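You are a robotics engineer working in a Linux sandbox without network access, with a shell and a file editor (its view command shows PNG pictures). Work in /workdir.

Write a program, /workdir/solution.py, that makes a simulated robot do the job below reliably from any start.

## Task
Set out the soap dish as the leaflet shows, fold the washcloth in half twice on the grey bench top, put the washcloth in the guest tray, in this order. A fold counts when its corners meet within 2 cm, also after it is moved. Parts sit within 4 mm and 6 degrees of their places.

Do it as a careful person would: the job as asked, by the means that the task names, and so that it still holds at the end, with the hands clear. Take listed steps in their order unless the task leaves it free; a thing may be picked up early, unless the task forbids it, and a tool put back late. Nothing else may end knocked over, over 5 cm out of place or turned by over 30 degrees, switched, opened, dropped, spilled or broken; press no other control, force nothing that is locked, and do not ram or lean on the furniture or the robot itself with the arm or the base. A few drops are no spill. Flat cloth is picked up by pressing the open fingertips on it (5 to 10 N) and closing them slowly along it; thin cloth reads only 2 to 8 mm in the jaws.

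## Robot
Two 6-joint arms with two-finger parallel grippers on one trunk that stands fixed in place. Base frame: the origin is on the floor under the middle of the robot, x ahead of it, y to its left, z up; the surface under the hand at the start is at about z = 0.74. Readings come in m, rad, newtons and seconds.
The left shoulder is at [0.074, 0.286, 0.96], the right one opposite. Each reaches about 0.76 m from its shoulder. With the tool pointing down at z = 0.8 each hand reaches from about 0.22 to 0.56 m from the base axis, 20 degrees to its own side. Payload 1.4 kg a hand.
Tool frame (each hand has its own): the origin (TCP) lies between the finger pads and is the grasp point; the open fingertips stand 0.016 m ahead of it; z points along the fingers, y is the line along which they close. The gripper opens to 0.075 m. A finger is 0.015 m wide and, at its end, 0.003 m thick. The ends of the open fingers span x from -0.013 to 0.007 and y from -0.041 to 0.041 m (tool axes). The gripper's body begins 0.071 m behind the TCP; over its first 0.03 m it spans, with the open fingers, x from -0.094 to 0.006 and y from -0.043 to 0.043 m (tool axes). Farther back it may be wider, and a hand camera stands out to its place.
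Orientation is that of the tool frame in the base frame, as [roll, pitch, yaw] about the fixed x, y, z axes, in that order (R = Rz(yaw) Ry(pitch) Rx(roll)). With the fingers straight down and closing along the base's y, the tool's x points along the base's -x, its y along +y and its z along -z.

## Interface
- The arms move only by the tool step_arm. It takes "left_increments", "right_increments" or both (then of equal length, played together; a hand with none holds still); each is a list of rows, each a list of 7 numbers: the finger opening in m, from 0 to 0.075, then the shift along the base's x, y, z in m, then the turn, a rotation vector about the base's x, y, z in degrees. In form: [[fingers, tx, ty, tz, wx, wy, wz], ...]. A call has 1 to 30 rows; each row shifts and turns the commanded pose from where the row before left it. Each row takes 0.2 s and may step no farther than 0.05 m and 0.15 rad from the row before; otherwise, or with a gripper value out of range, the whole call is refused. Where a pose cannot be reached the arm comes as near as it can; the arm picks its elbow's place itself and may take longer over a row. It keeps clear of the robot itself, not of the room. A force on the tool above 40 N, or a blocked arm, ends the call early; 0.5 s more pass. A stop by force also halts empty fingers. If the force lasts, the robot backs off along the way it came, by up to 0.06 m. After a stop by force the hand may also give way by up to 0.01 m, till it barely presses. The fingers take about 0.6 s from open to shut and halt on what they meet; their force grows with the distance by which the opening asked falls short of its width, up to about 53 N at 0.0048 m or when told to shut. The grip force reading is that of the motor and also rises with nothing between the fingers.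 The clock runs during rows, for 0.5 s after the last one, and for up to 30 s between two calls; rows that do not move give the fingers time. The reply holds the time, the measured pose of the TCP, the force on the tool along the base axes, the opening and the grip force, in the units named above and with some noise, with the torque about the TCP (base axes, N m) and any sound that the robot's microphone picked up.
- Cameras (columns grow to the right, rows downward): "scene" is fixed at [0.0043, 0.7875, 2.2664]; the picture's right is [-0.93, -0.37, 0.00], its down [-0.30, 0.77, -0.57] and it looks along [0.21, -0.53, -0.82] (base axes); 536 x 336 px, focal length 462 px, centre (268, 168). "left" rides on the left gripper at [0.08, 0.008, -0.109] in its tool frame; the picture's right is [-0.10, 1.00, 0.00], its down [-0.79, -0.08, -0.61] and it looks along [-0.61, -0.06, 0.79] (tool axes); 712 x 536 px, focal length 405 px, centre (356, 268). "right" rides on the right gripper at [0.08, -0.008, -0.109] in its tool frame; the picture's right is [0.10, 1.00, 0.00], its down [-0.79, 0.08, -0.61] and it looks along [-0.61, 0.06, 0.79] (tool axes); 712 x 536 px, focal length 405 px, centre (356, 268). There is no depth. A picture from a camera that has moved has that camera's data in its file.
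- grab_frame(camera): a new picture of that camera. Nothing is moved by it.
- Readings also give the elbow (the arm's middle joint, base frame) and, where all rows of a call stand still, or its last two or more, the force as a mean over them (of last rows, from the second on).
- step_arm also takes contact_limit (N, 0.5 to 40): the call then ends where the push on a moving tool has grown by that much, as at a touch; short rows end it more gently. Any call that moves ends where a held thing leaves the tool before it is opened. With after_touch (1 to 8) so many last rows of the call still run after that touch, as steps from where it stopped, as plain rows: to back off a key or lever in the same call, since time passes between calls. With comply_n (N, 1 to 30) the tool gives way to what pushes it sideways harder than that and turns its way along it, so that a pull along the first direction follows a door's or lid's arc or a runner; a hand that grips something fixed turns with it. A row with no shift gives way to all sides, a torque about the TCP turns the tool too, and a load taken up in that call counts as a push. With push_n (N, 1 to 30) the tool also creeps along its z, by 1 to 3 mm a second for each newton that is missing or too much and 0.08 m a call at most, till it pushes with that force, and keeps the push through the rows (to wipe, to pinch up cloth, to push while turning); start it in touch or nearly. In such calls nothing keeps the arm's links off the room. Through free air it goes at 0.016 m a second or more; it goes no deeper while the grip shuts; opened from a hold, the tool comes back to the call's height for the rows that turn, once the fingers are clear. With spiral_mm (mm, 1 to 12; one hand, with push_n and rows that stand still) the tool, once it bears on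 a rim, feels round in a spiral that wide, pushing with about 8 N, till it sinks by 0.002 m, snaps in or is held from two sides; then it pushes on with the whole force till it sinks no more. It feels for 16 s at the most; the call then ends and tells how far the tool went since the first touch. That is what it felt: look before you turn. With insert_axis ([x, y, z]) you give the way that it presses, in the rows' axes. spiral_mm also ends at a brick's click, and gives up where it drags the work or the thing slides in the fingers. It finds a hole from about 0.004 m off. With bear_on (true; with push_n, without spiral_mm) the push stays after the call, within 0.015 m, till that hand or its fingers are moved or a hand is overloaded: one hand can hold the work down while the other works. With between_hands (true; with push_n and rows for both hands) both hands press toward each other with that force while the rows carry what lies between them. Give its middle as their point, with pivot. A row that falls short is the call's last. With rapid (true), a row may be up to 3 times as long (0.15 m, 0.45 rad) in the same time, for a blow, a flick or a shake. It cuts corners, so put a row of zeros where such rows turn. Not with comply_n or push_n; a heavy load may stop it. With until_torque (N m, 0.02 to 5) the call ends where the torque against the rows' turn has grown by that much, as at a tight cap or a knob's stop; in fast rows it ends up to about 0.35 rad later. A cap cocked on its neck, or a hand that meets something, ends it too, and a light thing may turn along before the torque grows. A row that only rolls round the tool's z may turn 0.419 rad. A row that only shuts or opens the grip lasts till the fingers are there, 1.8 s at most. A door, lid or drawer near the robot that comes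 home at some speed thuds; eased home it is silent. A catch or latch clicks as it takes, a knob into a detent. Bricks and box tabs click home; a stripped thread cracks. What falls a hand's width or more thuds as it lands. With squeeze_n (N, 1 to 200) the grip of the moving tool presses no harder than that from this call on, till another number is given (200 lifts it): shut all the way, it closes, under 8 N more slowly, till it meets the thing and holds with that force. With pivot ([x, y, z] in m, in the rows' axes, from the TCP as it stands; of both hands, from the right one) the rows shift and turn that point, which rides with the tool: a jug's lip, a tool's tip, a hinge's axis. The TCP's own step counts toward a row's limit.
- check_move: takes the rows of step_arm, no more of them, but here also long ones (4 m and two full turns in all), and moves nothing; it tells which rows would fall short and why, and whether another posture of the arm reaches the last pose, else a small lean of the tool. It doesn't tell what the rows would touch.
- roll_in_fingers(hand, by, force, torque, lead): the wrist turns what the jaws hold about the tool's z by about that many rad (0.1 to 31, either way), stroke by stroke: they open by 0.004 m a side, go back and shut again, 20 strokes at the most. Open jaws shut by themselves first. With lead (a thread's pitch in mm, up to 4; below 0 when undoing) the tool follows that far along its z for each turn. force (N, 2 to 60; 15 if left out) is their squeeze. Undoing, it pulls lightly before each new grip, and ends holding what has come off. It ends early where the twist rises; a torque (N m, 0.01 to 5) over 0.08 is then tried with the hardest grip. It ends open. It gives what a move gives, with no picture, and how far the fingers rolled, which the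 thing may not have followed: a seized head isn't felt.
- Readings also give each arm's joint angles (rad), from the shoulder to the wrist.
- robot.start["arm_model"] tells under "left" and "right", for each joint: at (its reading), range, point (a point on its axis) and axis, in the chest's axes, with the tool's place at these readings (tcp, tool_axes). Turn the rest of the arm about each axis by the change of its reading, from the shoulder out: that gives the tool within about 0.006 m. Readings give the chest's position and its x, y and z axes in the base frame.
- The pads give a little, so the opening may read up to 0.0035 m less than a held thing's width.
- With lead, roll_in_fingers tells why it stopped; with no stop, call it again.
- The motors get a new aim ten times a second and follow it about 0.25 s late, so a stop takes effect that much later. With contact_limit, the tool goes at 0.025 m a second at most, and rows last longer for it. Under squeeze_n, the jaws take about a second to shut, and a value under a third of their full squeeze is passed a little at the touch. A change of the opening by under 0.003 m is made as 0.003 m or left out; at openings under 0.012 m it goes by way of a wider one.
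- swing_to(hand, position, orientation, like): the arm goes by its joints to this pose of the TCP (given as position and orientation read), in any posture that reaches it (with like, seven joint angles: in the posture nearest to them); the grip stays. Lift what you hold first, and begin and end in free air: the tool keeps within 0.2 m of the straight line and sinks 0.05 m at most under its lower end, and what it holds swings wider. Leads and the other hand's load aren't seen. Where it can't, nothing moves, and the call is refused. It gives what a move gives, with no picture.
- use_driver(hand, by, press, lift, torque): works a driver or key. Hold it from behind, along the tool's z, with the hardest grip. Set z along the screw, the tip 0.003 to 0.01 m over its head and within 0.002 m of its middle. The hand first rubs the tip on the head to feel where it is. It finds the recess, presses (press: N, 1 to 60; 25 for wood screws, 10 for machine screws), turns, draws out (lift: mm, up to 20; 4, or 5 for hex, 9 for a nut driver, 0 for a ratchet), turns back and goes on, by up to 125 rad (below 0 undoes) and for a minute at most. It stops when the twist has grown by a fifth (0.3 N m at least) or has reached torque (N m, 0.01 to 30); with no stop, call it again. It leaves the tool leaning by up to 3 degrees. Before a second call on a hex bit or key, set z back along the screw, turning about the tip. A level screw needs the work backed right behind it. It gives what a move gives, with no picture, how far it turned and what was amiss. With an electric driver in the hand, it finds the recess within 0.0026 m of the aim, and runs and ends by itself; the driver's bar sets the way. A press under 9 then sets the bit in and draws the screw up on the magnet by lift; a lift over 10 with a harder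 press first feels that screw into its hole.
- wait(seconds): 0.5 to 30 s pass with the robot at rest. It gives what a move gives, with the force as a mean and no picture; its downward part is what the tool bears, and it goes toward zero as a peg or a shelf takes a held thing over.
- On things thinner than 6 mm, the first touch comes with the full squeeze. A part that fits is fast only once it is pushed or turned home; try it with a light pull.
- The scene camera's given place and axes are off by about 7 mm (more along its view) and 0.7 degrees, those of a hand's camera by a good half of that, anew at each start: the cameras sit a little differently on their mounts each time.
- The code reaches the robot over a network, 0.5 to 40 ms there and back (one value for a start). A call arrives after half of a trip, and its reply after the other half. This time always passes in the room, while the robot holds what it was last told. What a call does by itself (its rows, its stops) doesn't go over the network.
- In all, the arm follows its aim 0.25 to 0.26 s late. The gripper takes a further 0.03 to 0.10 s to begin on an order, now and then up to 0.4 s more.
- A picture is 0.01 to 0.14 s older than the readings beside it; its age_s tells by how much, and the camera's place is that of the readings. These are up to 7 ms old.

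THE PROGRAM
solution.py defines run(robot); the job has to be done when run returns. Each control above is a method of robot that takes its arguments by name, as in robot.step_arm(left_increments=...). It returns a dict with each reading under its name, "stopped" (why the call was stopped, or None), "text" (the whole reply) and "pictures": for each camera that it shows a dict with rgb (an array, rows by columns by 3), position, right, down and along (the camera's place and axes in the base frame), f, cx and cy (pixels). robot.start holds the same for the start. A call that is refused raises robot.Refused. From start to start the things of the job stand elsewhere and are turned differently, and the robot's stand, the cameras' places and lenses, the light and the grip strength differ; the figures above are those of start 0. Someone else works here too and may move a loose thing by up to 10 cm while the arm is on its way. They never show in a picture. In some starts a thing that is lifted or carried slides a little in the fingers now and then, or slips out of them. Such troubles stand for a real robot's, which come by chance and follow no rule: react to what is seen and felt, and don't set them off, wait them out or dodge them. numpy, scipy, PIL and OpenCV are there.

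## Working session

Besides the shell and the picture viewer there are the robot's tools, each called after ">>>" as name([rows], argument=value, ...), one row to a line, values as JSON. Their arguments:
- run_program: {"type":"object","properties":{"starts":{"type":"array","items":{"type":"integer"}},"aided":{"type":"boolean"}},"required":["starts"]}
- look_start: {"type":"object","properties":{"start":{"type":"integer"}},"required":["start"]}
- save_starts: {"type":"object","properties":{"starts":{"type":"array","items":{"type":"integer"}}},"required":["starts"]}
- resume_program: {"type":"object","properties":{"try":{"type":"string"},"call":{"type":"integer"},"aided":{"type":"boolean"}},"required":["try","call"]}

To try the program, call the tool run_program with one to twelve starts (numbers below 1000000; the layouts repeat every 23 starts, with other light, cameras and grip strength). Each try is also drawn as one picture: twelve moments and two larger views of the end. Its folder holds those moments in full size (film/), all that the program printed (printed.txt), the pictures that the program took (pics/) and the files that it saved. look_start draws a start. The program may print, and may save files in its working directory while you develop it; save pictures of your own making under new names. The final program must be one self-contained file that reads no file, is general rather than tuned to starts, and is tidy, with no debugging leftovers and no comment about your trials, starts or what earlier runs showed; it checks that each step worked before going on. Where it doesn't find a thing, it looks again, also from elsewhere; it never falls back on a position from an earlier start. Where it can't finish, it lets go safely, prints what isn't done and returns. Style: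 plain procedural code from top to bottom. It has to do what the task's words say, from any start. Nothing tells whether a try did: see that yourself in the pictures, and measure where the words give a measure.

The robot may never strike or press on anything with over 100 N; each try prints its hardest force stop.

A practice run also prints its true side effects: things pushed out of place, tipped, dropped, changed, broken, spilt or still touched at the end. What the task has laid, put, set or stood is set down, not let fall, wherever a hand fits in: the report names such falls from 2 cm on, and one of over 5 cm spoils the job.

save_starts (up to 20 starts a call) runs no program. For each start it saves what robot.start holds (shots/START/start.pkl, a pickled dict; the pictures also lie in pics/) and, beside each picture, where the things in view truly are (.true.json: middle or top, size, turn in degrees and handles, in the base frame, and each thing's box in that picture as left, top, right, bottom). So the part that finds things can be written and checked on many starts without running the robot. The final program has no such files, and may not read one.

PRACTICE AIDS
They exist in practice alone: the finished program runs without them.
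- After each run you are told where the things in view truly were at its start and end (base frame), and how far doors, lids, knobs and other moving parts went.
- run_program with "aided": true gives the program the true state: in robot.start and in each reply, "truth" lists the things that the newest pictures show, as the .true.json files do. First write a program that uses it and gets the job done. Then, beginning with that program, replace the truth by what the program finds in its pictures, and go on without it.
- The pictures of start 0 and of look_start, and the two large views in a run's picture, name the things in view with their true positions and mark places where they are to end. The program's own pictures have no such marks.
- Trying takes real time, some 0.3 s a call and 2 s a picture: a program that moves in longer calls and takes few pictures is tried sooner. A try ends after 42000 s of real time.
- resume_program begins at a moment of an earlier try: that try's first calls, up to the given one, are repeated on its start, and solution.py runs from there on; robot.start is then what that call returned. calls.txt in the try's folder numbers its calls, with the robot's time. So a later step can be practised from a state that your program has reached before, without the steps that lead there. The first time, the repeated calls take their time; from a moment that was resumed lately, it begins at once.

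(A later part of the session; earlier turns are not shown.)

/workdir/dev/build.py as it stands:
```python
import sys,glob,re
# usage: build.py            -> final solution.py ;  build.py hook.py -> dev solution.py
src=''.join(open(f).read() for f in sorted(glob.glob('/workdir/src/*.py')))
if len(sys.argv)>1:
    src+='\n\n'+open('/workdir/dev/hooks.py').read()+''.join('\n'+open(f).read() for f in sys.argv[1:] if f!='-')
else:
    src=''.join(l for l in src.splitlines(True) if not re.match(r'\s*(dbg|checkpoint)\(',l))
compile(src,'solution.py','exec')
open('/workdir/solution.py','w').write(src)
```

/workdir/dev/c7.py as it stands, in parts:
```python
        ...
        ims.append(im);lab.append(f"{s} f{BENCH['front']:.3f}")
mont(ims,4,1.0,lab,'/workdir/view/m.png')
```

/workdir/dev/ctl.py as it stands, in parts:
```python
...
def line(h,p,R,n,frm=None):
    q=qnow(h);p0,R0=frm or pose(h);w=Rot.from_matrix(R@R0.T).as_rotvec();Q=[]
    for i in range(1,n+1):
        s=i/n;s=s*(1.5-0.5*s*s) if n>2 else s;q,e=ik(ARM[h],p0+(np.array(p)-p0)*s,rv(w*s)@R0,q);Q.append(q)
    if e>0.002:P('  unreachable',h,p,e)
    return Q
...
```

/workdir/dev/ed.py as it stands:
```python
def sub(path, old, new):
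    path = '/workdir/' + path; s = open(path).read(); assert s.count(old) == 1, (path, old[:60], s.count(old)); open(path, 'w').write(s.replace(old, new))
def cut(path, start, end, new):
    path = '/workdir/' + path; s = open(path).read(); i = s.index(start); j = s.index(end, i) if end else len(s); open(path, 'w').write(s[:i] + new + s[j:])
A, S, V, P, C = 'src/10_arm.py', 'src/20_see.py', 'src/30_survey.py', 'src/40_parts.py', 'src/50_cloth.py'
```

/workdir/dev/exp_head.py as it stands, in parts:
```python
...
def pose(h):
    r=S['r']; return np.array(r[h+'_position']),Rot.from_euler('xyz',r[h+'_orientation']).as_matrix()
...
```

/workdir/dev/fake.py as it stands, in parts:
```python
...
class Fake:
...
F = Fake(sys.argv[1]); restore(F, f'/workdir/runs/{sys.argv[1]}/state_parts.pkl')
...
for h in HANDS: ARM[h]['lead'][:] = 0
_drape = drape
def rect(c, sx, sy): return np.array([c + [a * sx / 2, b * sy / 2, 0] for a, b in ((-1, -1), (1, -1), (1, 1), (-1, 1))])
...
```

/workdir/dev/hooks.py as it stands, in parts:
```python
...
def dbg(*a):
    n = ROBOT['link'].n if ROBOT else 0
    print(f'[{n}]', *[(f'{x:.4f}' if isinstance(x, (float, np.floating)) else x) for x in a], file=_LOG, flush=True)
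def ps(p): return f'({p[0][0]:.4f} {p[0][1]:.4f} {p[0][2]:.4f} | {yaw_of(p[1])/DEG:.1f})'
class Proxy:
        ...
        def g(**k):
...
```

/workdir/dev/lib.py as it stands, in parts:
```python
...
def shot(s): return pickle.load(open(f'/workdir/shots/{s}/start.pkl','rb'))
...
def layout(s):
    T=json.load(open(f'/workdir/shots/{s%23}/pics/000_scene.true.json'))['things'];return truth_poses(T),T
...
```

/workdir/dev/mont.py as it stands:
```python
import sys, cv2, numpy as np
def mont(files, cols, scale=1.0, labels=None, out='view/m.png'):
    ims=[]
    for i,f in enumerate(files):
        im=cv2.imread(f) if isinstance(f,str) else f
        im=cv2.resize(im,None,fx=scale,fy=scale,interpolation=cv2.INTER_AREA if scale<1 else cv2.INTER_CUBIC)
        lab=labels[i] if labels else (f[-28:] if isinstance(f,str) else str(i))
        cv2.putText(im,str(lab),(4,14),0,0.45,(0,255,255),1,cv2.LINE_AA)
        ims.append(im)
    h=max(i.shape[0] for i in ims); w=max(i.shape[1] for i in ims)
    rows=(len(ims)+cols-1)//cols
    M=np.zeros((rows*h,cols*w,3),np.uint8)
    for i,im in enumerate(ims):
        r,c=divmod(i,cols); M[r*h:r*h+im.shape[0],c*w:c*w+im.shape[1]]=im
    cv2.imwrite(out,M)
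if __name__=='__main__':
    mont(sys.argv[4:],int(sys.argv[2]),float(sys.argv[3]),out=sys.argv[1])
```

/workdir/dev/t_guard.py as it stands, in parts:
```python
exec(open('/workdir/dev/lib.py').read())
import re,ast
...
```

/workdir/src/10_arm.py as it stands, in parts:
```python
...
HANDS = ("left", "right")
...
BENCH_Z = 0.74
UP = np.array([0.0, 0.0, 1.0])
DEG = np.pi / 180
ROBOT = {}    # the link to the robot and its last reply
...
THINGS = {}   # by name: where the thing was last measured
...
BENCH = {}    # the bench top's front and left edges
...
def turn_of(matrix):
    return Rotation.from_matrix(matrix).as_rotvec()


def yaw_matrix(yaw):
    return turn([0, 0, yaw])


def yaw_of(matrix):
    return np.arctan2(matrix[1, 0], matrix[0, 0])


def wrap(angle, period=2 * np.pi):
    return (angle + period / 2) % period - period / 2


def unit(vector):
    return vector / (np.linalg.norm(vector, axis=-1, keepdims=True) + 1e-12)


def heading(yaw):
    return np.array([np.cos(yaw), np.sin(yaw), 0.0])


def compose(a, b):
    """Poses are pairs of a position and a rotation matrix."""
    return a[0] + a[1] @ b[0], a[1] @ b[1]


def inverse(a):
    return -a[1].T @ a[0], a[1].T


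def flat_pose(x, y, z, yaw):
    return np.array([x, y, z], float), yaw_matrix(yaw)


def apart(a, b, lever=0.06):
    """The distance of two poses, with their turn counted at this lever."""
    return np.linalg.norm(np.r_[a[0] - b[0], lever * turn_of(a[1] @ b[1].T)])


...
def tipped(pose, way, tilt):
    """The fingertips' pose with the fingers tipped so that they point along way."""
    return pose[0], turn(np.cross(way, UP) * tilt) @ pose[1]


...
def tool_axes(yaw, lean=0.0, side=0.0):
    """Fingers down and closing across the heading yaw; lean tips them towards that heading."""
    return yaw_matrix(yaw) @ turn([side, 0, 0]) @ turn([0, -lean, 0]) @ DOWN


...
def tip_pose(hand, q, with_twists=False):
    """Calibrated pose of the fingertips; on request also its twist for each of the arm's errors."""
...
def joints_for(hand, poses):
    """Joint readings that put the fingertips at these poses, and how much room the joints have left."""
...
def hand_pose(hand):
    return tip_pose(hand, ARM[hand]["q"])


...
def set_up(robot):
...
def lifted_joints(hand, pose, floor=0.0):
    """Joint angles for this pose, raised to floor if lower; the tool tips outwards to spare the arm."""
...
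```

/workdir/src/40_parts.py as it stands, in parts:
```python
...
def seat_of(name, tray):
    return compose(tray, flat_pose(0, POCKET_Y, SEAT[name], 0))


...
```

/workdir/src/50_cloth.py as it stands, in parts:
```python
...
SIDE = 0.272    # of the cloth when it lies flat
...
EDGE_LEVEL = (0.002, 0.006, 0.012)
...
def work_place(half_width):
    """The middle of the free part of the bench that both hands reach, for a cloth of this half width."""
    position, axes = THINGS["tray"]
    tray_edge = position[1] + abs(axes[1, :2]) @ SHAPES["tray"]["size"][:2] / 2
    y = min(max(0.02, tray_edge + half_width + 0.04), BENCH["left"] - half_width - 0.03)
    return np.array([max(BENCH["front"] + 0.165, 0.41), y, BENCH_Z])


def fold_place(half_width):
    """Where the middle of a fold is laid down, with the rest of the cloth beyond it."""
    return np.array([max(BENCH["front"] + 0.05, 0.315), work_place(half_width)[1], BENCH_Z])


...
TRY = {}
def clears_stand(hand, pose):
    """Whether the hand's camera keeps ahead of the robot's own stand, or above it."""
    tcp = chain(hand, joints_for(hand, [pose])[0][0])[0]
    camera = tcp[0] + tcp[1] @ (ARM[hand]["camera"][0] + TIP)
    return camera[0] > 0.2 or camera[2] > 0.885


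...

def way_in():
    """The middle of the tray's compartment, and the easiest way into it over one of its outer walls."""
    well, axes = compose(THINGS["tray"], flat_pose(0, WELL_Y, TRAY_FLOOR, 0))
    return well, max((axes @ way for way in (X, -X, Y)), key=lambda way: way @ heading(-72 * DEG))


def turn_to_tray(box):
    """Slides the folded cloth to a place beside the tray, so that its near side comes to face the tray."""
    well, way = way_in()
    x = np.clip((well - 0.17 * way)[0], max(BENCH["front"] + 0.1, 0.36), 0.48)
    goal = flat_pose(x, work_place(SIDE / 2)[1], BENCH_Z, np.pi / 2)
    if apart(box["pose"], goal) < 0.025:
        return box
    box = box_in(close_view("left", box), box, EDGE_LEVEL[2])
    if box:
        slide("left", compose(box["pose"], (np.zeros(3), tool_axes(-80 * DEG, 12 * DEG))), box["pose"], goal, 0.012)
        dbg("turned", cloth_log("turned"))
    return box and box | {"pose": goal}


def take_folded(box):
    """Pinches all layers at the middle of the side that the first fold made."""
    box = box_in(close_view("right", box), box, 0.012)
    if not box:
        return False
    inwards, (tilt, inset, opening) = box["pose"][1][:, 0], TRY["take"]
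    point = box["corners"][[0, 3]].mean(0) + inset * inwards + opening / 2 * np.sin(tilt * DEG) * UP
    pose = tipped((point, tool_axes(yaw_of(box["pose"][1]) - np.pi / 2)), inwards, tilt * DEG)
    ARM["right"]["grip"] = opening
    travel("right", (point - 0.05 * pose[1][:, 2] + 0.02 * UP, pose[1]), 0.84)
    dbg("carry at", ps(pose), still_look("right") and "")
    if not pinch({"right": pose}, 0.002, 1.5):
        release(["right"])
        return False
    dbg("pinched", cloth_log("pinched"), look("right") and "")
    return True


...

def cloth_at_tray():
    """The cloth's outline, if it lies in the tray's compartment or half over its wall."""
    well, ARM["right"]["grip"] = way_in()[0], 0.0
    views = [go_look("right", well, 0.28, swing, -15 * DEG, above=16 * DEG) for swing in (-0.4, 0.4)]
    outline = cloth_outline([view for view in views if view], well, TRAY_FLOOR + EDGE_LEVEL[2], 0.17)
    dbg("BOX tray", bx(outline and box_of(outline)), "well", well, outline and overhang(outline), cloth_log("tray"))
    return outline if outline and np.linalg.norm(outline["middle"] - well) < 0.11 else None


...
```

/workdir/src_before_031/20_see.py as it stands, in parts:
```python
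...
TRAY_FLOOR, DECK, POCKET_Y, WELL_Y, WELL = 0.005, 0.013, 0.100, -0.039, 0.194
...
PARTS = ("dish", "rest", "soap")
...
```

```bash
cd /workdir; python3 - <<'E'
s=open('/workdir/dev/fake.py').read()
i=s.index('_drape = drape'); 
s=s[:i]+'''ASKEW.update({n: np.zeros(6) for n in PARTS})
def rect(c, sx, sy): return np.array([c + [a * sx / 2, b * sy / 2, 0] for a, b in ((-1, -1), (1, -1), (1, 1), (-1, 1))])
_drape = drape
def drape(ends, way, path):
    r = _drape(ends, way, path); length = 0.25 if path[0][1] > 0.2 else 0.13; c = np.mean([p[0] for p in ends.values()], 0) - way * length / 2
    F.poly = rect(c, 0.275, 0.275) if length > 0.2 else rect(c, 0.139, 0.278)
    return r
_slide = slide
def slide(hand, grip, frame, goal, th):
    _slide(hand, grip, frame, goal, th); T = compose(goal, inverse(frame)); F.poly = T[0] + F.poly @ T[1].T
_fold_second = fold_second
def fold_second(box):
    r = _fold_second(box); F.poly = rect(F.poly.mean(0) - 0.068 * Y, 0.143, 0.139); return r
_tow = tow_into_tray
def tow_into_tray():
    r = _tow(); w, way = way_in(); F.poly = w - OFF * way + rect(0 * X, 0.142, 0.139) @ THINGS['tray'][1].T; return r
OFF = 0.0
_pc = pinch_corner
def pinch_corner(hand, corner, way):
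    r = _pc(hand, corner, way); dbg('  pinch_corner', hand, r, ps(hand_pose(hand))); return r
def find_tray_with(hand): pass
_reply = Fake.reply
def reply(s):
    r = _reply(s); a, b = np.array(r['left_position']), np.array(r['right_position'])
    if max(s.w.values()) <= 0.004 and min(a[2], b[2]) > 1.0 and 0.235 < a[1] - b[1] < 0.3 and abs(a[0] - b[0]) < 0.03 and a[0] < 0.42 and abs(a[2] - b[2]) < 0.02:
        d = (a[1] - b[1] - 0.235) / 2; r['left_position'][1] -= d; r['right_position'][1] += d
    return r
Fake.reply = reply
_glide = glide
def glide(stops, *a, **k):
    r = _glide(stops, *a, **k)
    for h, p in stops[-1].items():
        e = np.linalg.norm(hand_pose(h)[0] - p[0]); t = np.linalg.norm(turn_of(hand_pose(h)[1] @ p[1].T)) / DEG
        if e > 0.003 or t > 5: dbg('  GLIDE', h, ps(p), 'short', round(e * 1000), 'tip', round(t))
    return r
_step = Fake.step_arm
def step_arm(s, **k):
    r = _step(s, **k)
    for h in HANDS:
        c = s.cmd[h][0] + s.cmd[h][1] @ [0.08, 0, -0.109]
        if c[0] < 0.195 and c[2] < 0.878: dbg('  STAND', h, c)
    return r
Fake.step_arm = step_arm
def checkpoint(n): dbg('CHECKPOINT', n)
def cloth_log(*a): return ''
TRY.update(opening1=0.05, tilt=70, over=0.006, slack=1.0, take=(45, 0.023, 0.075), tow=0.07)
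exec(sys.argv[2]); print('time', F.t, 'calls', ROBOT['link'].n, 'cpu', time.process_time())
'''
open('/workdir/dev/fake.py','w').write(s)
E
python3 dev/build.py -; python3 dev/fake.py 018_start16 "print(see_to_cloth())"; cut -c1-220 /tmp/fake_start0/dbg.txt | grep -v "over \|pressed\|closed" | head -70
```

```text
None
time 353.9 calls 719 cpu 7.64114686
[563] BOX 0 (0.3670 0.0701 0.7400 | -38.7) size [191. 150.] stray 23 gaps [ 0.  1. 10.  9.] corners [[227, 50], [415, -29], [466, 47], [360, 212]] 0.4015 
[563] corners [([0.218, 0.055], 12, 0.5), ([0.437, -0.036], 117, 0.1), ([0.363, 0.203], -97, 0.1)]
[563] pairs [(-11.4, [0.363, 0.203], [0.437, -0.036], 1), (-9.7, [0.363, 0.203], [0.218, 0.055], -1), (-0.4, [0.363, 0.203], [0.328, 0.008], -1)]
[567] corner left 0.1161 {'place': array([0.3623, 0.2028, 0.74  ]), 'inwards': np.float64(-1.6667689910645649), 'cost': np.float64(0.11345486318813075)} ('(0.3574 0.1797 0.7400 | 104.5)', np.float64(-90.0))
[572]   pinch_corner left -1.5708 (0.3574 0.1795 0.7650 | 104.5)
[573] aside 
[576] corner right 0.1250 {'place': array([ 0.4378, -0.0355,  0.74  ]), 'inwards': np.float64(2.0786384201907726), 'cost': np.float64(0.1171835077636587)} ('(0.4241 -0.0163 0.7400 | -80.9)', np.float64(90.0))
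[581]   pinch_corner right 1.5708 (0.4242 -0.0163 0.7650 | -80.9)
[582]   GLIDE right (0.3800 0.0073 1.0400 | -90.0) short 0 tip 9
[583]   GLIDE right (0.3800 0.0013 1.0400 | -90.0) short 0 tip 9
[583] stretch 0.1120 [0.     0.1119 0.    ]
[584]   GLIDE right (0.3800 -0.0047 1.0400 | -90.0) short 0 tip 8
[584] stretch 0.1180 [ 0.      0.1179 -0.    ]
[585]   GLIDE left (0.3800 0.2373 1.0400 | 90.0) short 6 tip 5
[585]   GLIDE right (0.3800 -0.0107 1.0400 | -90.0) short 6 tip 7
[585] stretch 0.1240 [-0.      0.118   0.0002]
[587]   GLIDE left (0.4550 0.2373 1.0300 | 90.0) short 0 tip 7
[587]   GLIDE right (0.4550 -0.0107 1.0300 | -90.0) short 1 tip 16
[588]   GLIDE left (0.2350 0.2373 1.0300 | 90.0) short 3 tip 3
[588]   GLIDE right (0.2350 -0.0107 1.0300 | -90.0) short 3 tip 0
[588] hanging  ['(0.2349 0.2339 1.0300 | 89.0)', '(0.2344 -0.0079 1.0281 | -90.1)']
[590]   GLIDE right (0.5350 -0.0107 0.7520 | -90.0) short 2 tip 6
[590] draped l: along 0.7 across -2.0 z 0.1 tilt 0.17 yaw -0.0 w 4.0 | r: along 0.4 across -2.1 z -0.6 tilt -5.26 yaw 0.0 w 4.0 |  
[602] BOX 0 (0.4103 0.1134 0.7400 | -0.1) size [276. 276.] stray 1 gaps [1. 1. 2. 1.] corners [[273, -24], [547, -25], [549, 251], [273, 251]] 1.0272 
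[602] CHECKPOINT flat
[605] box near (0.4098 0.1122 0.7400 | -0.2) size [276. 277.] stray 1 gaps [64. 66.  1.  0.] corners [[271, -25], [548, -28], [548, 251], [273, 250]]
[608] box near (0.4099 0.1142 0.7400 | 0.1) size [276. 277.] stray 2 gaps [ 2.  1. 67. 64.] corners [[272, -24], [548, -25], [548, 254], [272, 252]]
[608] fold 1 at ['(0.4153 0.2308 0.7400 | 89.8)', '(0.4119 -0.0045 0.7400 | -89.9)']
[614] pinched  
[616] hanging  ['(0.5139 0.2313 0.8760 | 83.9)', '(0.5140 -0.0052 0.8760 | -83.9)']
[617] draped l: along -0.0 across 0.0 z 0.0 tilt 0.01 yaw -0.0 w 4.0 | r: along 0.0 across 0.0 z 0.0 tilt 0.01 yaw 0.0 w 4.0 |  
[630] BOX 1 (0.3788 0.1134 0.7400 | 0.3) size [138. 274.] stray 2 gaps [0. 0. 1. 1.] corners [[310, -23], [447, -24], [448, 253], [310, 248]] 0.5099 
[630] CHECKPOINT half
[634] box near (0.3791 0.1133 0.7400 | -0.1) size [137. 274.] stray 1 gaps [1. 1. 1. 0.] corners [[310, -24], [448, -24], [448, 250], [311, 251]]
[634] overhang -0.0955 0.3460
[638] slide room 0.4818
[643] box near (0.3674 0.2350 0.7400 | 0.2) size [137. 275.] stray 1 gaps [1. 1. 2. 0.] corners [[299, 98], [436, 98], [436, 373], [298, 372]]
[643] edge 1 [0.329] [0.0013] 0.0008
[643] overhang 0.0433 0.3290
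[647] slide room 0.5218
[652] box near (0.3670 0.2175 0.7400 | -0.2) size [138. 275.] stray 1 gaps [1. 1. 1. 0.] corners [[298, 81], [435, 80], [436, 355], [298, 355]]
[652] edge 1 [0.363] [0.0071] 0.0005
[652] overhang -0.0082 0.3630
[656] slide room 0.4263
[661] box near (0.3669 0.2519 0.7400 | 0.1) size [138. 275.] stray 1 gaps [2. 1. 2. 1.] corners [[298, 114], [436, 115], [436, 390], [298, 389]]
[661] edge 1 [0.325 0.367] [0.0003 0.0003] 0.0003
[661] overhang 0.0642 0.3250
[665] slide room 0.4716
[670] box near (0.3670 0.2135 0.7400 | -0.0) size [138. 275.] stray 1 gaps [1. 1. 1. 1.] corners [[298, 76], [436, 76], [436, 351], [298, 351]]
[670] edge 1 [0.359] [0.0057] 0.0003
[670] overhang -0.0083 0.3590
[674] slide room 0.4393
[685] BOX 2 (0.3657 0.1788 0.7400 | 0.9) size [137. 131.] stray 6 gaps [0. 0. 3. 0.] corners [[297, 114], [433, 112], [435, 251], [298, 238]] 0.2433 
[685] CHECKPOINT quarter
[689] box near (0.3659 0.1798 0.7400 | 0.0) size [138. 134.] stray 1 gaps [1. 1. 1. 1.] corners [[297, 113], [435, 113], [435, 247], [297, 247]]
[693] slide room 0.9360
[695] turned 
[699] box near (0.4072 0.1083 0.7400 | 89.9) size [138. 134.] stray 1 gaps [0. 1. 1. 1.] corners [[474, 39], [474, 177], [340, 177], [341, 39]]
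[702] carry at (0.4071 0.0623 0.7665 | 179.9) 
[707] pinched  
[709] at wall  
[711] in r: along -0.1 across 0.0 z -0.0 tilt -0.02 yaw 0.0 w 4.0 |   
[719] BOX tray (0.3895 -0.1760 0.7400 | -5.4) size [134. 131.] stray 1 gaps [1. 1. 2. 0.] corners [[316, -235], [450, -248], [463, -116], [329, -105]] well [ 0.3905 -0.1751  0.745 ] -0.0277 
[719] CHECKPOINT stowed
```

```bash
cd /workdir/dev; cat > t_tow.py <<'E'
exec(open('/workdir/dev/lib.py').read())
def dbg(*a): pass
def cloth_log(*a): return ''
def pinch_log(*a): return ''
TRY.update(opening1=0.05, tilt=70, over=0.006, slack=1.0, take=(45, 0.023, 0.075), tow=0.07)
ims=[]
L=[int(a) for a in sys.argv[1:]] or range(23)
for s in L:
    set_up(Fake(shot(s))); P,T=layout(s); THINGS.update(P)
    b=[t for t in T if 'bench' in t['name']][0]; c=b.get('centre') or b['top']
    BENCH.update(front=c[0]-0.34,left=c[1]+0.75)
    got={}
    def slide(hand,grip,frame,goal,th): got['goal']=goal
    def close_view(h,b): return True
    def box_in(v,b,l): return b
    box={'pose':flat_pose(fold_place(SIDE/2)[0]+0.052,BENCH['left']-0.19,BENCH_Z,0),'size':np.array([.145,.14])}
    box=turn_to_tray(box); g=box['pose']
    box['corners']=g[0]+np.array([[-1,-1,0],[1,-1,0],[1,1,0],[-1,1,0]])*0.07@g[1].T
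    def travel(*a): pass
    def still_look(h): pass
    def look(h): pass
    def pinch(poses,*a): got['pose']=poses['right']; return True
    take_folded(box)
    hand_pose=lambda h: got['pose']
    stops=[]
    def glide(st,*a): stops.extend(x['right'] for x in st)
    def release(*a): pass
    def holds_cloth(h): return True
    tow_into_tray()
    im=np.full((400,330,3),235,np.uint8)
    px=lambda p:(int((p[0]-0.15)*550),int((0.27-p[1])*500))
    px=lambda p:(int((p[0]-0.12)*500),int((0.25-p[1])*500))
    def poly(pose,sx,sy,col,t=1): cv2.polylines(im,[np.array([px(pose[0]+pose[1]@[a*sx/2,b*sy/2,0]) for a,b in((-1,-1),(1,-1),(1,1),(-1,1))])],True,col,t)
    cv2.line(im,px((BENCH['front'],1)),px((BENCH['front'],-1)),(0,0,0),1)
    poly(P['tray'],.206,.284,(30,90,160),2); poly(compose(P['tray'],flat_pose(0,WELL_Y,0,0)),.194,.194,(30,90,160)); poly(seat_of('dish',P['tray']),.095,.058,(200,0,200),2)
    tips=[]
    for i,p in enumerate(stops):
        q=lifted_joints('right',p); n=tip_pose('right',q); tips.append((np.linalg.norm(turn_of(n[1]@p[1].T))/DEG,np.linalg.norm(n[0]-p[0])*1000,not clears_stand('right',n)))
        cv2.circle(im,px(p[0]),2,(0,0,255) if tips[-1][0]>15 else (0,0,0),-1)
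        if i%5==0 or i==len(stops)-1:
            bh=unit(p[1][:,2]*[1,1,0]); poly((p[0]+0.052*bh,yaw_matrix(np.arctan2(bh[1],bh[0]))),.14,.14,(60,160,60))
    tips=np.array(tips); print(s,'front',round(BENCH['front'],3),'take room',joints_for('right',[got['pose']])[1].round(2),'tip max',tips[:,0].max().round(),'end',tips[-1,0].round(),'short',tips[:,1].max().round(),'stand',tips[:,2].sum())
    cv2.putText(im,str(s),(4,20),0,0.7,(0,0,0),2); ims.append(im)
ims+=[0*ims[0]]*(-len(ims)%6)
cv2.imwrite('/workdir/view/m.png',cv2.resize(np.vstack([np.hstack(ims[i:i+6]) for i in range(0,len(ims),6)]),None,fx=0.8,fy=0.8,interpolation=cv2.INTER_AREA))
E
python3 t_tow.py
```

```text
0 front 0.245 take room [0.83] tip max 3.0 end 3.0 short 0.0 stand 0.0
1 front 0.295 take room [0.76] tip max 21.0 end 14.0 short 0.0 stand 0.0
2 front 0.295 take room [0.71] tip max 33.0 end 0.0 short 0.0 stand 0.0
3 front 0.295 take room [0.8] tip max 0.0 end 0.0 short 0.0 stand 0.0
4 front 0.245 take room [0.76] tip max 38.0 end 2.0 short 0.0 stand 0.0
5 front 0.245 take room [0.45] tip max 37.0 end 0.0 short 0.0 stand 0.0
6 front 0.295 take room [0.7] tip max 0.0 end 0.0 short 0.0 stand 0.0
7 front 0.195 take room [0.81] tip max 0.0 end 0.0 short 0.0 stand 0.0
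8 front 0.195 take room [0.78] tip max 0.0 end 0.0 short 0.0 stand 0.0
9 front 0.295 take room [0.92] tip max 7.0 end 7.0 short 0.0 stand 0.0
10 front 0.295 take room [0.76] tip max 44.0 end 6.0 short 0.0 stand 0.0
11 front 0.295 take room [0.79] tip max 27.0 end 27.0 short 0.0 stand 0.0
12 front 0.195 take room [0.89] tip max 11.0 end 11.0 short 0.0 stand 0.0
13 front 0.245 take room [0.8] tip max 0.0 end 0.0 short 0.0 stand 0.0
14 front 0.295 take room [0.73] tip max 14.0 end 14.0 short 0.0 stand 0.0
15 front 0.245 take room [0.76] tip max 18.0 end 18.0 short 0.0 stand 0.0
16 front 0.195 take room [0.87] tip max 0.0 end 0.0 short 0.0 stand 0.0
17 front 0.295 take room [0.78] tip max 0.0 end 0.0 short 0.0 stand 0.0
18 front 0.295 take room [0.81] tip max 31.0 end 31.0 short 0.0 stand 0.0
19 front 0.245 take room [0.81] tip max 0.0 end 0.0 short 0.0 stand 0.0
20 front 0.195 take room [0.75] tip max 0.0 end 0.0 short 0.0 stand 0.0
21 front 0.245 take room [0.89] tip max 15.0 end 15.0 short 0.0 stand 0.0
22 front 0.245 take room [0.6] tip max 36.0 end 12.0 short 0.0 stand 0.0
```

View /workdir/view/m.png

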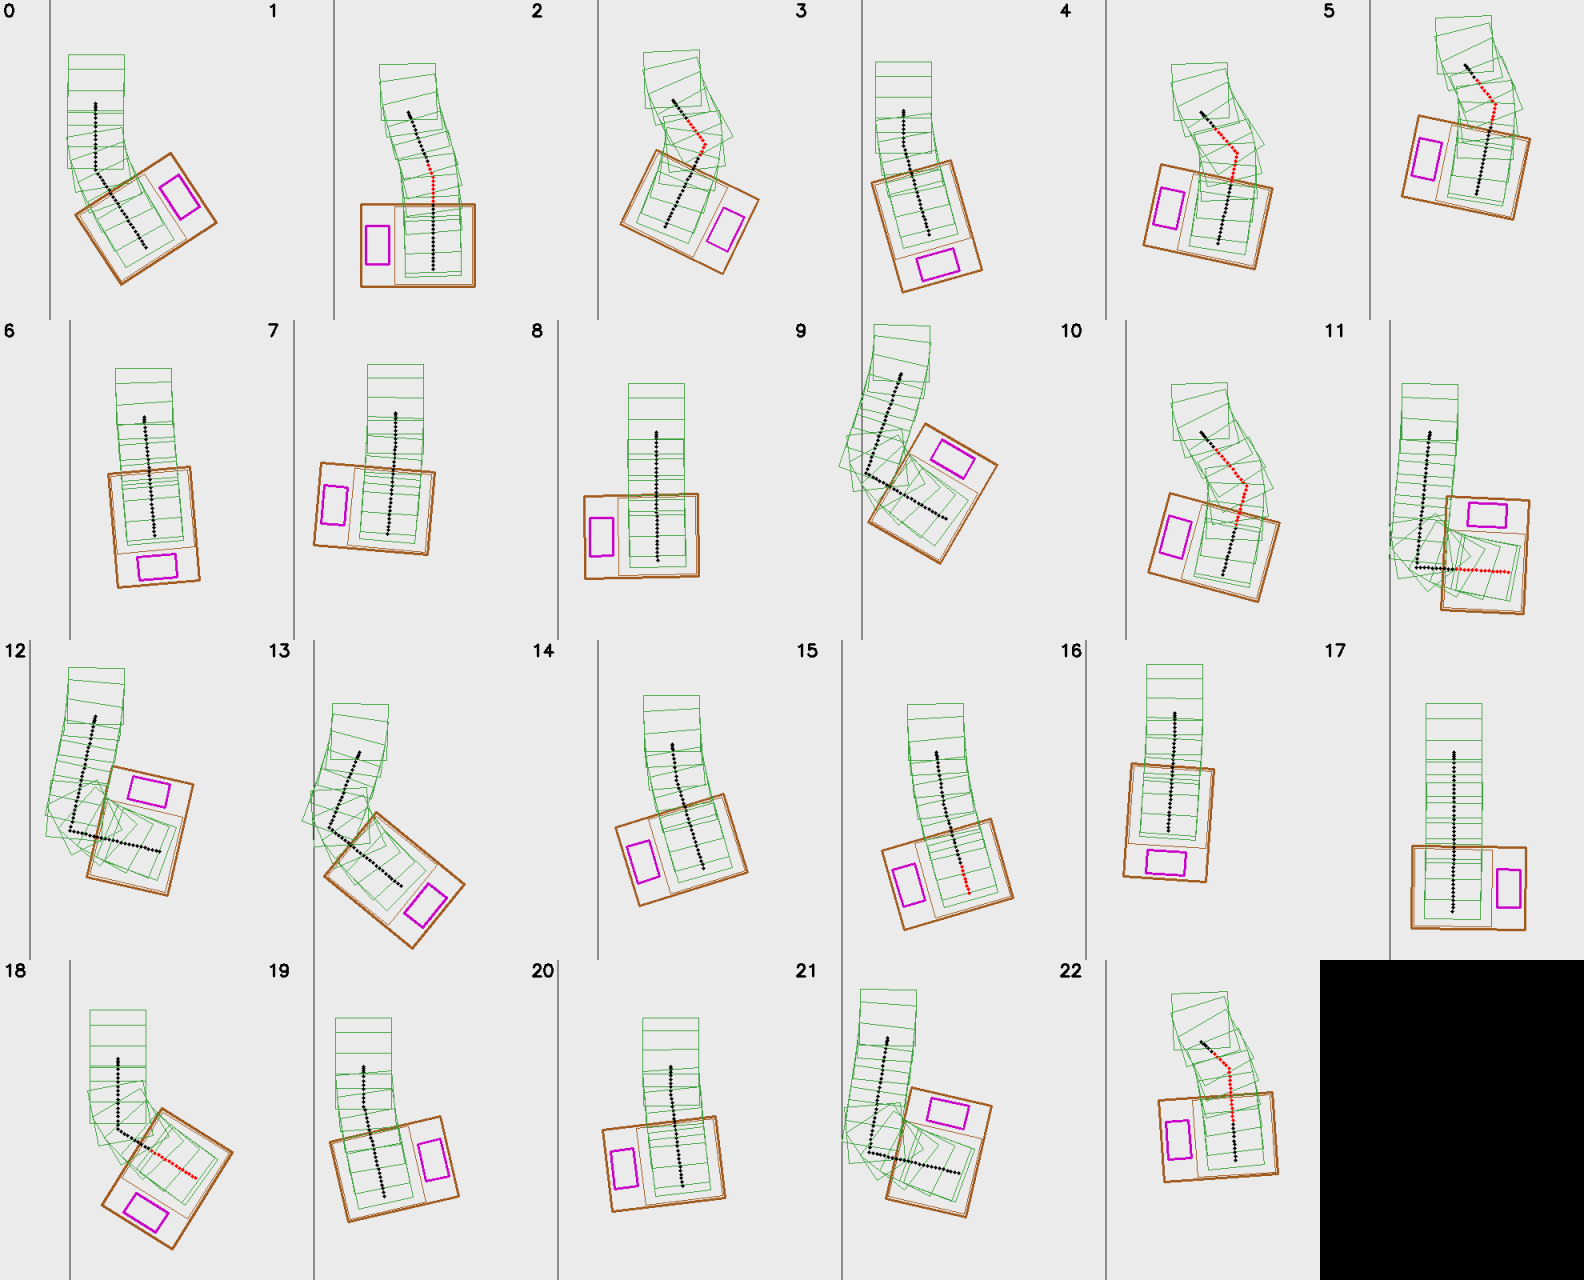

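```bash
cd /workdir; cat > /tmp/ed3.py <<'E'
exec(open('/workdir/dev/ed.py').read())
cut(C,'def way_in():','def take_folded(','''def way_in():
    """The middle of the tray's compartment, and the easiest way into it over one of its outer walls."""
    well, axes = compose(THINGS["tray"], flat_pose(0, WELL_Y, TRAY_FLOOR, 0))
    best = (-110 if TRY["fly"] else -75) * DEG
    yaw = max(yaw_of(axes) + np.array([0, 90, 180]) * DEG, key=lambda yaw: np.cos(yaw - best))
    return well, heading(yaw + (0 if TRY["fly"] else np.clip(wrap(best - yaw), -12 * DEG, 12 * DEG)))


def turn_to_tray(box):
    """Slides the folded cloth to a place beside the tray, so that its near side comes to face the tray."""
    well, way = way_in()
    y = work_place(SIDE / 2)[1]
    x = np.clip(well[0] + (y - well[1]) * way[0] / min(way[1], -0.3), max(BENCH["front"] + 0.1, 0.34), 0.53)
    back = np.array([x, y, 0]) - well + 0.13 * way
    goal = flat_pose(x, y, BENCH_Z, np.arctan2(back[1], back[0]))
    if TRY["fly"]:
        goal = flat_pose(work_place(SIDE / 2)[0], y, BENCH_Z, 75 * DEG)
    if apart(box["pose"], goal) < 0.025:
        return box
    box = box_in(close_view("left", box), box, EDGE_LEVEL[2])
    if box:
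        grip = compose(box["pose"], (np.zeros(3), tool_axes(-80 * DEG, 12 * DEG)))
        slide("left", grip, box["pose"], goal, 0.012)
        dbg("turned", cloth_log("turned"))
    return box and box | {"pose": goal}


''')
cut(C,'def tow_into_tray():','def cloth_at_tray(','''def tow_into_tray():
    """Lifts the held side and draws the cloth over the tray's wall, so that its layers stay on each other."""
    well, way = way_in()
    start, axes = hand_pose("right")
    behind, stops = unit(axes[:, 2] * [1, 1, 0]), []

    def held_at(point, behind, tilt):
        return {"right": tipped((point, tool_axes(np.arctan2(-behind[0], behind[1]))), behind, tilt * DEG)}

    if TRY["fly"]:
        glide([held_at(start + 0.05 * UP, behind, 50), held_at(start + 0.03 * behind + 0.16 * UP, behind, TRY["fly"])], 0.014)
        glide([held_at(well - 0.115 * way + 0.165 * UP, -way, TRY["fly"])], 0.016, rest=3)
        dbg("at wall", cloth_log("wall"), look("right") and "")
        path = ((-0.1, 0.115, TRY["fly"]), (-0.045, 0.085, 45), (0.012, 0.045, TRY["end"]), (0.06, 0.018, TRY["end"]))
        stops = [held_at(well + along * way + up * UP, -way, tilt) for along, up, tilt in path]
        glide(stops, 0.011)
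    else:
        height = TRY["tow"]
        marks = [start, start + (BENCH_Z + height - 0.01 - start[2]) * UP + 0.015 * unit(well - 0.13 * way - start)]
        marks += [well + along * way + up * UP for along, up in ((-0.13, height - 0.008), (-0.05, 0.055), (0.012, 0.036), (0.06, 0.018))]
        for a, b in zip(marks, marks[1:]):
            count = 1 + int(np.linalg.norm(b - a) / 0.011)
            for point in np.linspace(a, b, count + 1)[1:]:
                behind = unit(0.08 * behind - (b - a) * [1, 1, 0] / count)
                stops.append(held_at(point, behind, np.interp(np.linalg.norm(point - marks[-1]), (0.02, 0.12, 0.2), (TRY["end"], 38, 42))))
        glide(stops, 0.03)
    dbg("in", pinch_log(stops[-1]), cloth_log("in"), look("right") and "")
    release(["right"], 0.02)


''')
E
python3 /tmp/ed3.py; cd dev; python3 - <<'E'
s=open('t_tow.py').read()
s=s.replace("L=[int(a) for a in sys.argv[1:]] or range(23)","L=range(23); TRY.update(fly=int(sys.argv[1]),end=30)")
s=s.replace("def glide(st,*a): stops.extend(x['right'] for x in st)","def glide(st,*a,**k): stops.extend(x['right'] for x in st)")
s=s.replace("if i%5==0 or","if i%5==0 or TRY['fly'] or")
s=s.replace("got['goal']=goal","got['goal']=goal; got['room']=joints_for('left',[grip,compose(goal,compose(inverse(frame),grip))])[1].round(2)")
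s=s.replace("'take room'","'slide',got['room'],'take room'")
open('t_tow.py','w').write(s)
E
python3 t_tow.py 0; cp ../view/m.png ../view/m0.png; python3 t_tow.py 60;  python3 - <<'E'
import cv2,numpy as np
a,b=cv2.imread('/workdir/view/m0.png'),cv2.imread('/workdir/view/m.png')
cv2.imwrite('/workdir/view/m.png',cv2.resize(np.hstack([a,b]),None,fx=0.6,fy=0.6,interpolation=cv2.INTER_AREA))
E
```

```text
0 front 0.245 slide [1.06 0.9 ] take room [0.75] tip max 5.0 end 5.0 short 0.0 stand 0.0
1 front 0.295 slide [0.97 0.59] take room [0.47] tip max 25.0 end 25.0 short 0.0 stand 0.0
2 front 0.295 slide [1.02 0.12] take room [0.37] tip max 0.0 end 0.0 short 0.0 stand 0.0
3 front 0.295 slide [1.02 0.88] take room [0.77] tip max 0.0 end 0.0 short 0.0 stand 0.0
4 front 0.245 slide [ 0.95 -0.31] take room [0.13] tip max 11.0 end 11.0 short 0.0 stand 0.0
5 front 0.245 slide [0.87 0.61] take room [-0.31] tip max 9.0 end 0.0 short 0.0 stand 0.0
6 front 0.295 slide [1.05 0.85] take room [0.61] tip max 8.0 end 8.0 short 0.0 stand 0.0
7 front 0.195 slide [0.95 0.96] take room [0.78] tip max 0.0 end 0.0 short 0.0 stand 0.0
8 front 0.195 slide [1.06 0.89] take room [0.74] tip max 0.0 end 0.0 short 0.0 stand 0.0
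9 front 0.295 slide [0.92 1.04] take room [1.01] tip max 11.0 end 11.0 short 0.0 stand 0.0
10 front 0.295 slide [ 1.02 -0.31] take room [-0.31] tip max 17.0 end 15.0 short 0.0 stand 0.0
11 front 0.295 slide [0.97 0.88] take room [0.78] tip max 38.0 end 38.0 short 0.0 stand 0.0
12 front 0.195 slide [0.95 0.94] take room [0.9] tip max 19.0 end 19.0 short 0.0 stand 0.0
13 front 0.245 slide [1.04 0.99] take room [0.83] tip max 4.0 end 4.0 short 0.0 stand 0.0
14 front 0.295 slide [1.02 0.7 ] take room [0.3] tip max 19.0 end 19.0 short 0.0 stand 0.0
15 front 0.245 slide [1.04 0.64] take room [0.41] tip max 24.0 end 24.0 short 0.0 stand 0.0
16 front 0.195 slide [0.95 1.03] take room [0.83] tip max 0.0 end 0.0 short 0.0 stand 0.0
17 front 0.295 slide [0.97 0.86] take room [0.76] tip max 5.0 end 5.0 short 0.0 stand 0.0
18 front 0.295 slide [1.02 0.9 ] take room [0.74] tip max 36.0 end 36.0 short 0.0 stand 0.0
19 front 0.245 slide [0.95 0.98] take room [0.77] tip max 0.0 end 0.0 short 0.0 stand 0.0
20 front 0.195 slide [1.06 0.81] take room [0.69] tip max 9.0 end 9.0 short 0.0 stand 0.0
21 front 0.245 slide [0.95 0.98] take room [0.87] tip max 23.0 end 23.0 short 0.0 stand 0.0
22 front 0.245 slide [0.87 0.72] take room [-0.31] tip max 22.0 end 22.0 short 0.0 stand 0.0
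0 front 0.245 slide [1.06 0.95] take room [0.94] tip max 31.0 end 11.0 short 0.0 stand 0.0
1 front 0.295 slide [0.97 0.63] take room [0.89] tip max 25.0 end 18.0 short 0.0 stand 0.0
2 front 0.295 slide [1.02 0.77] take room [0.93] tip max 0.0 end 0.0 short 0.0 stand 0.0
3 front 0.295 slide [1.02 0.66] take room [0.9] tip max 4.0 end 0.0 short 0.0 stand 0.0
4 front 0.245 slide [0.95 0.9 ] take room [0.91] tip max 2.0 end 2.0 short 0.0 stand 0.0
5 front 0.245 slide [0.87 1.1 ] take room [0.98] tip max 0.0 end 0.0 short 0.0 stand 0.0
6 front 0.295 slide [1.05 0.8 ] take room [0.93] tip max 1.0 end 1.0 short 0.0 stand 0.0
7 front 0.195 slide [0.95 1.  ] take room [0.98] tip max 0.0 end 0.0 short 0.0 stand 0.0
8 front 0.195 slide [1.06 0.9 ] take room [0.91] tip max 0.0 end 0.0 short 0.0 stand 0.0
9 front 0.295 slide [0.92 1.01] take room [0.91] tip max 37.0 end 17.0 short 0.0 stand 0.0
10 front 0.295 slide [1.02 0.63] take room [0.89] tip max 6.0 end 6.0 short 0.0 stand 0.0
11 front 0.295 slide [0.97 0.63] take room [0.89] tip max 0.0 end 0.0 short 0.0 stand 0.0
12 front 0.195 slide [0.95 1.06] take room [1.02] tip max 0.0 end 0.0 short 0.0 stand 0.0
13 front 0.245 slide [1.04 0.9 ] take room [0.91] tip max 0.0 end 0.0 short 0.0 stand 0.0
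14 front 0.295 slide [1.02 0.73] take room [0.91] tip max 28.0 end 20.0 short 0.0 stand 0.0
15 front 0.245 slide [1.04 0.9 ] take room [0.91] tip max 34.0 end 25.0 short 0.0 stand 0.0
16 front 0.195 slide [0.95 1.07] take room [1.01] tip max 0.0 end 0.0 short 0.0 stand 0.0
17 front 0.295 slide [0.97 0.63] take room [0.89] tip max 1.0 end 0.0 short 0.0 stand 0.0
18 front 0.295 slide [1.02 0.78] take room [0.93] tip max 0.0 end 0.0 short 0.0 stand 0.0
19 front 0.245 slide [0.95 0.93] take room [0.93] tip max 0.0 end 0.0 short 0.0 stand 0.0
20 front 0.195 slide [1.06 0.93] take room [0.93] tip max 3.0 end 3.0 short 0.0 stand 0.0
21 front 0.245 slide [0.95 1.06] take room [1.02] tip max 0.0 end 0.0 short 0.0 stand 0.0
22 front 0.245 slide [0.87 1.04] take room [1.01] tip max 17.0 end 14.0 short 0.0 stand 0.0
```

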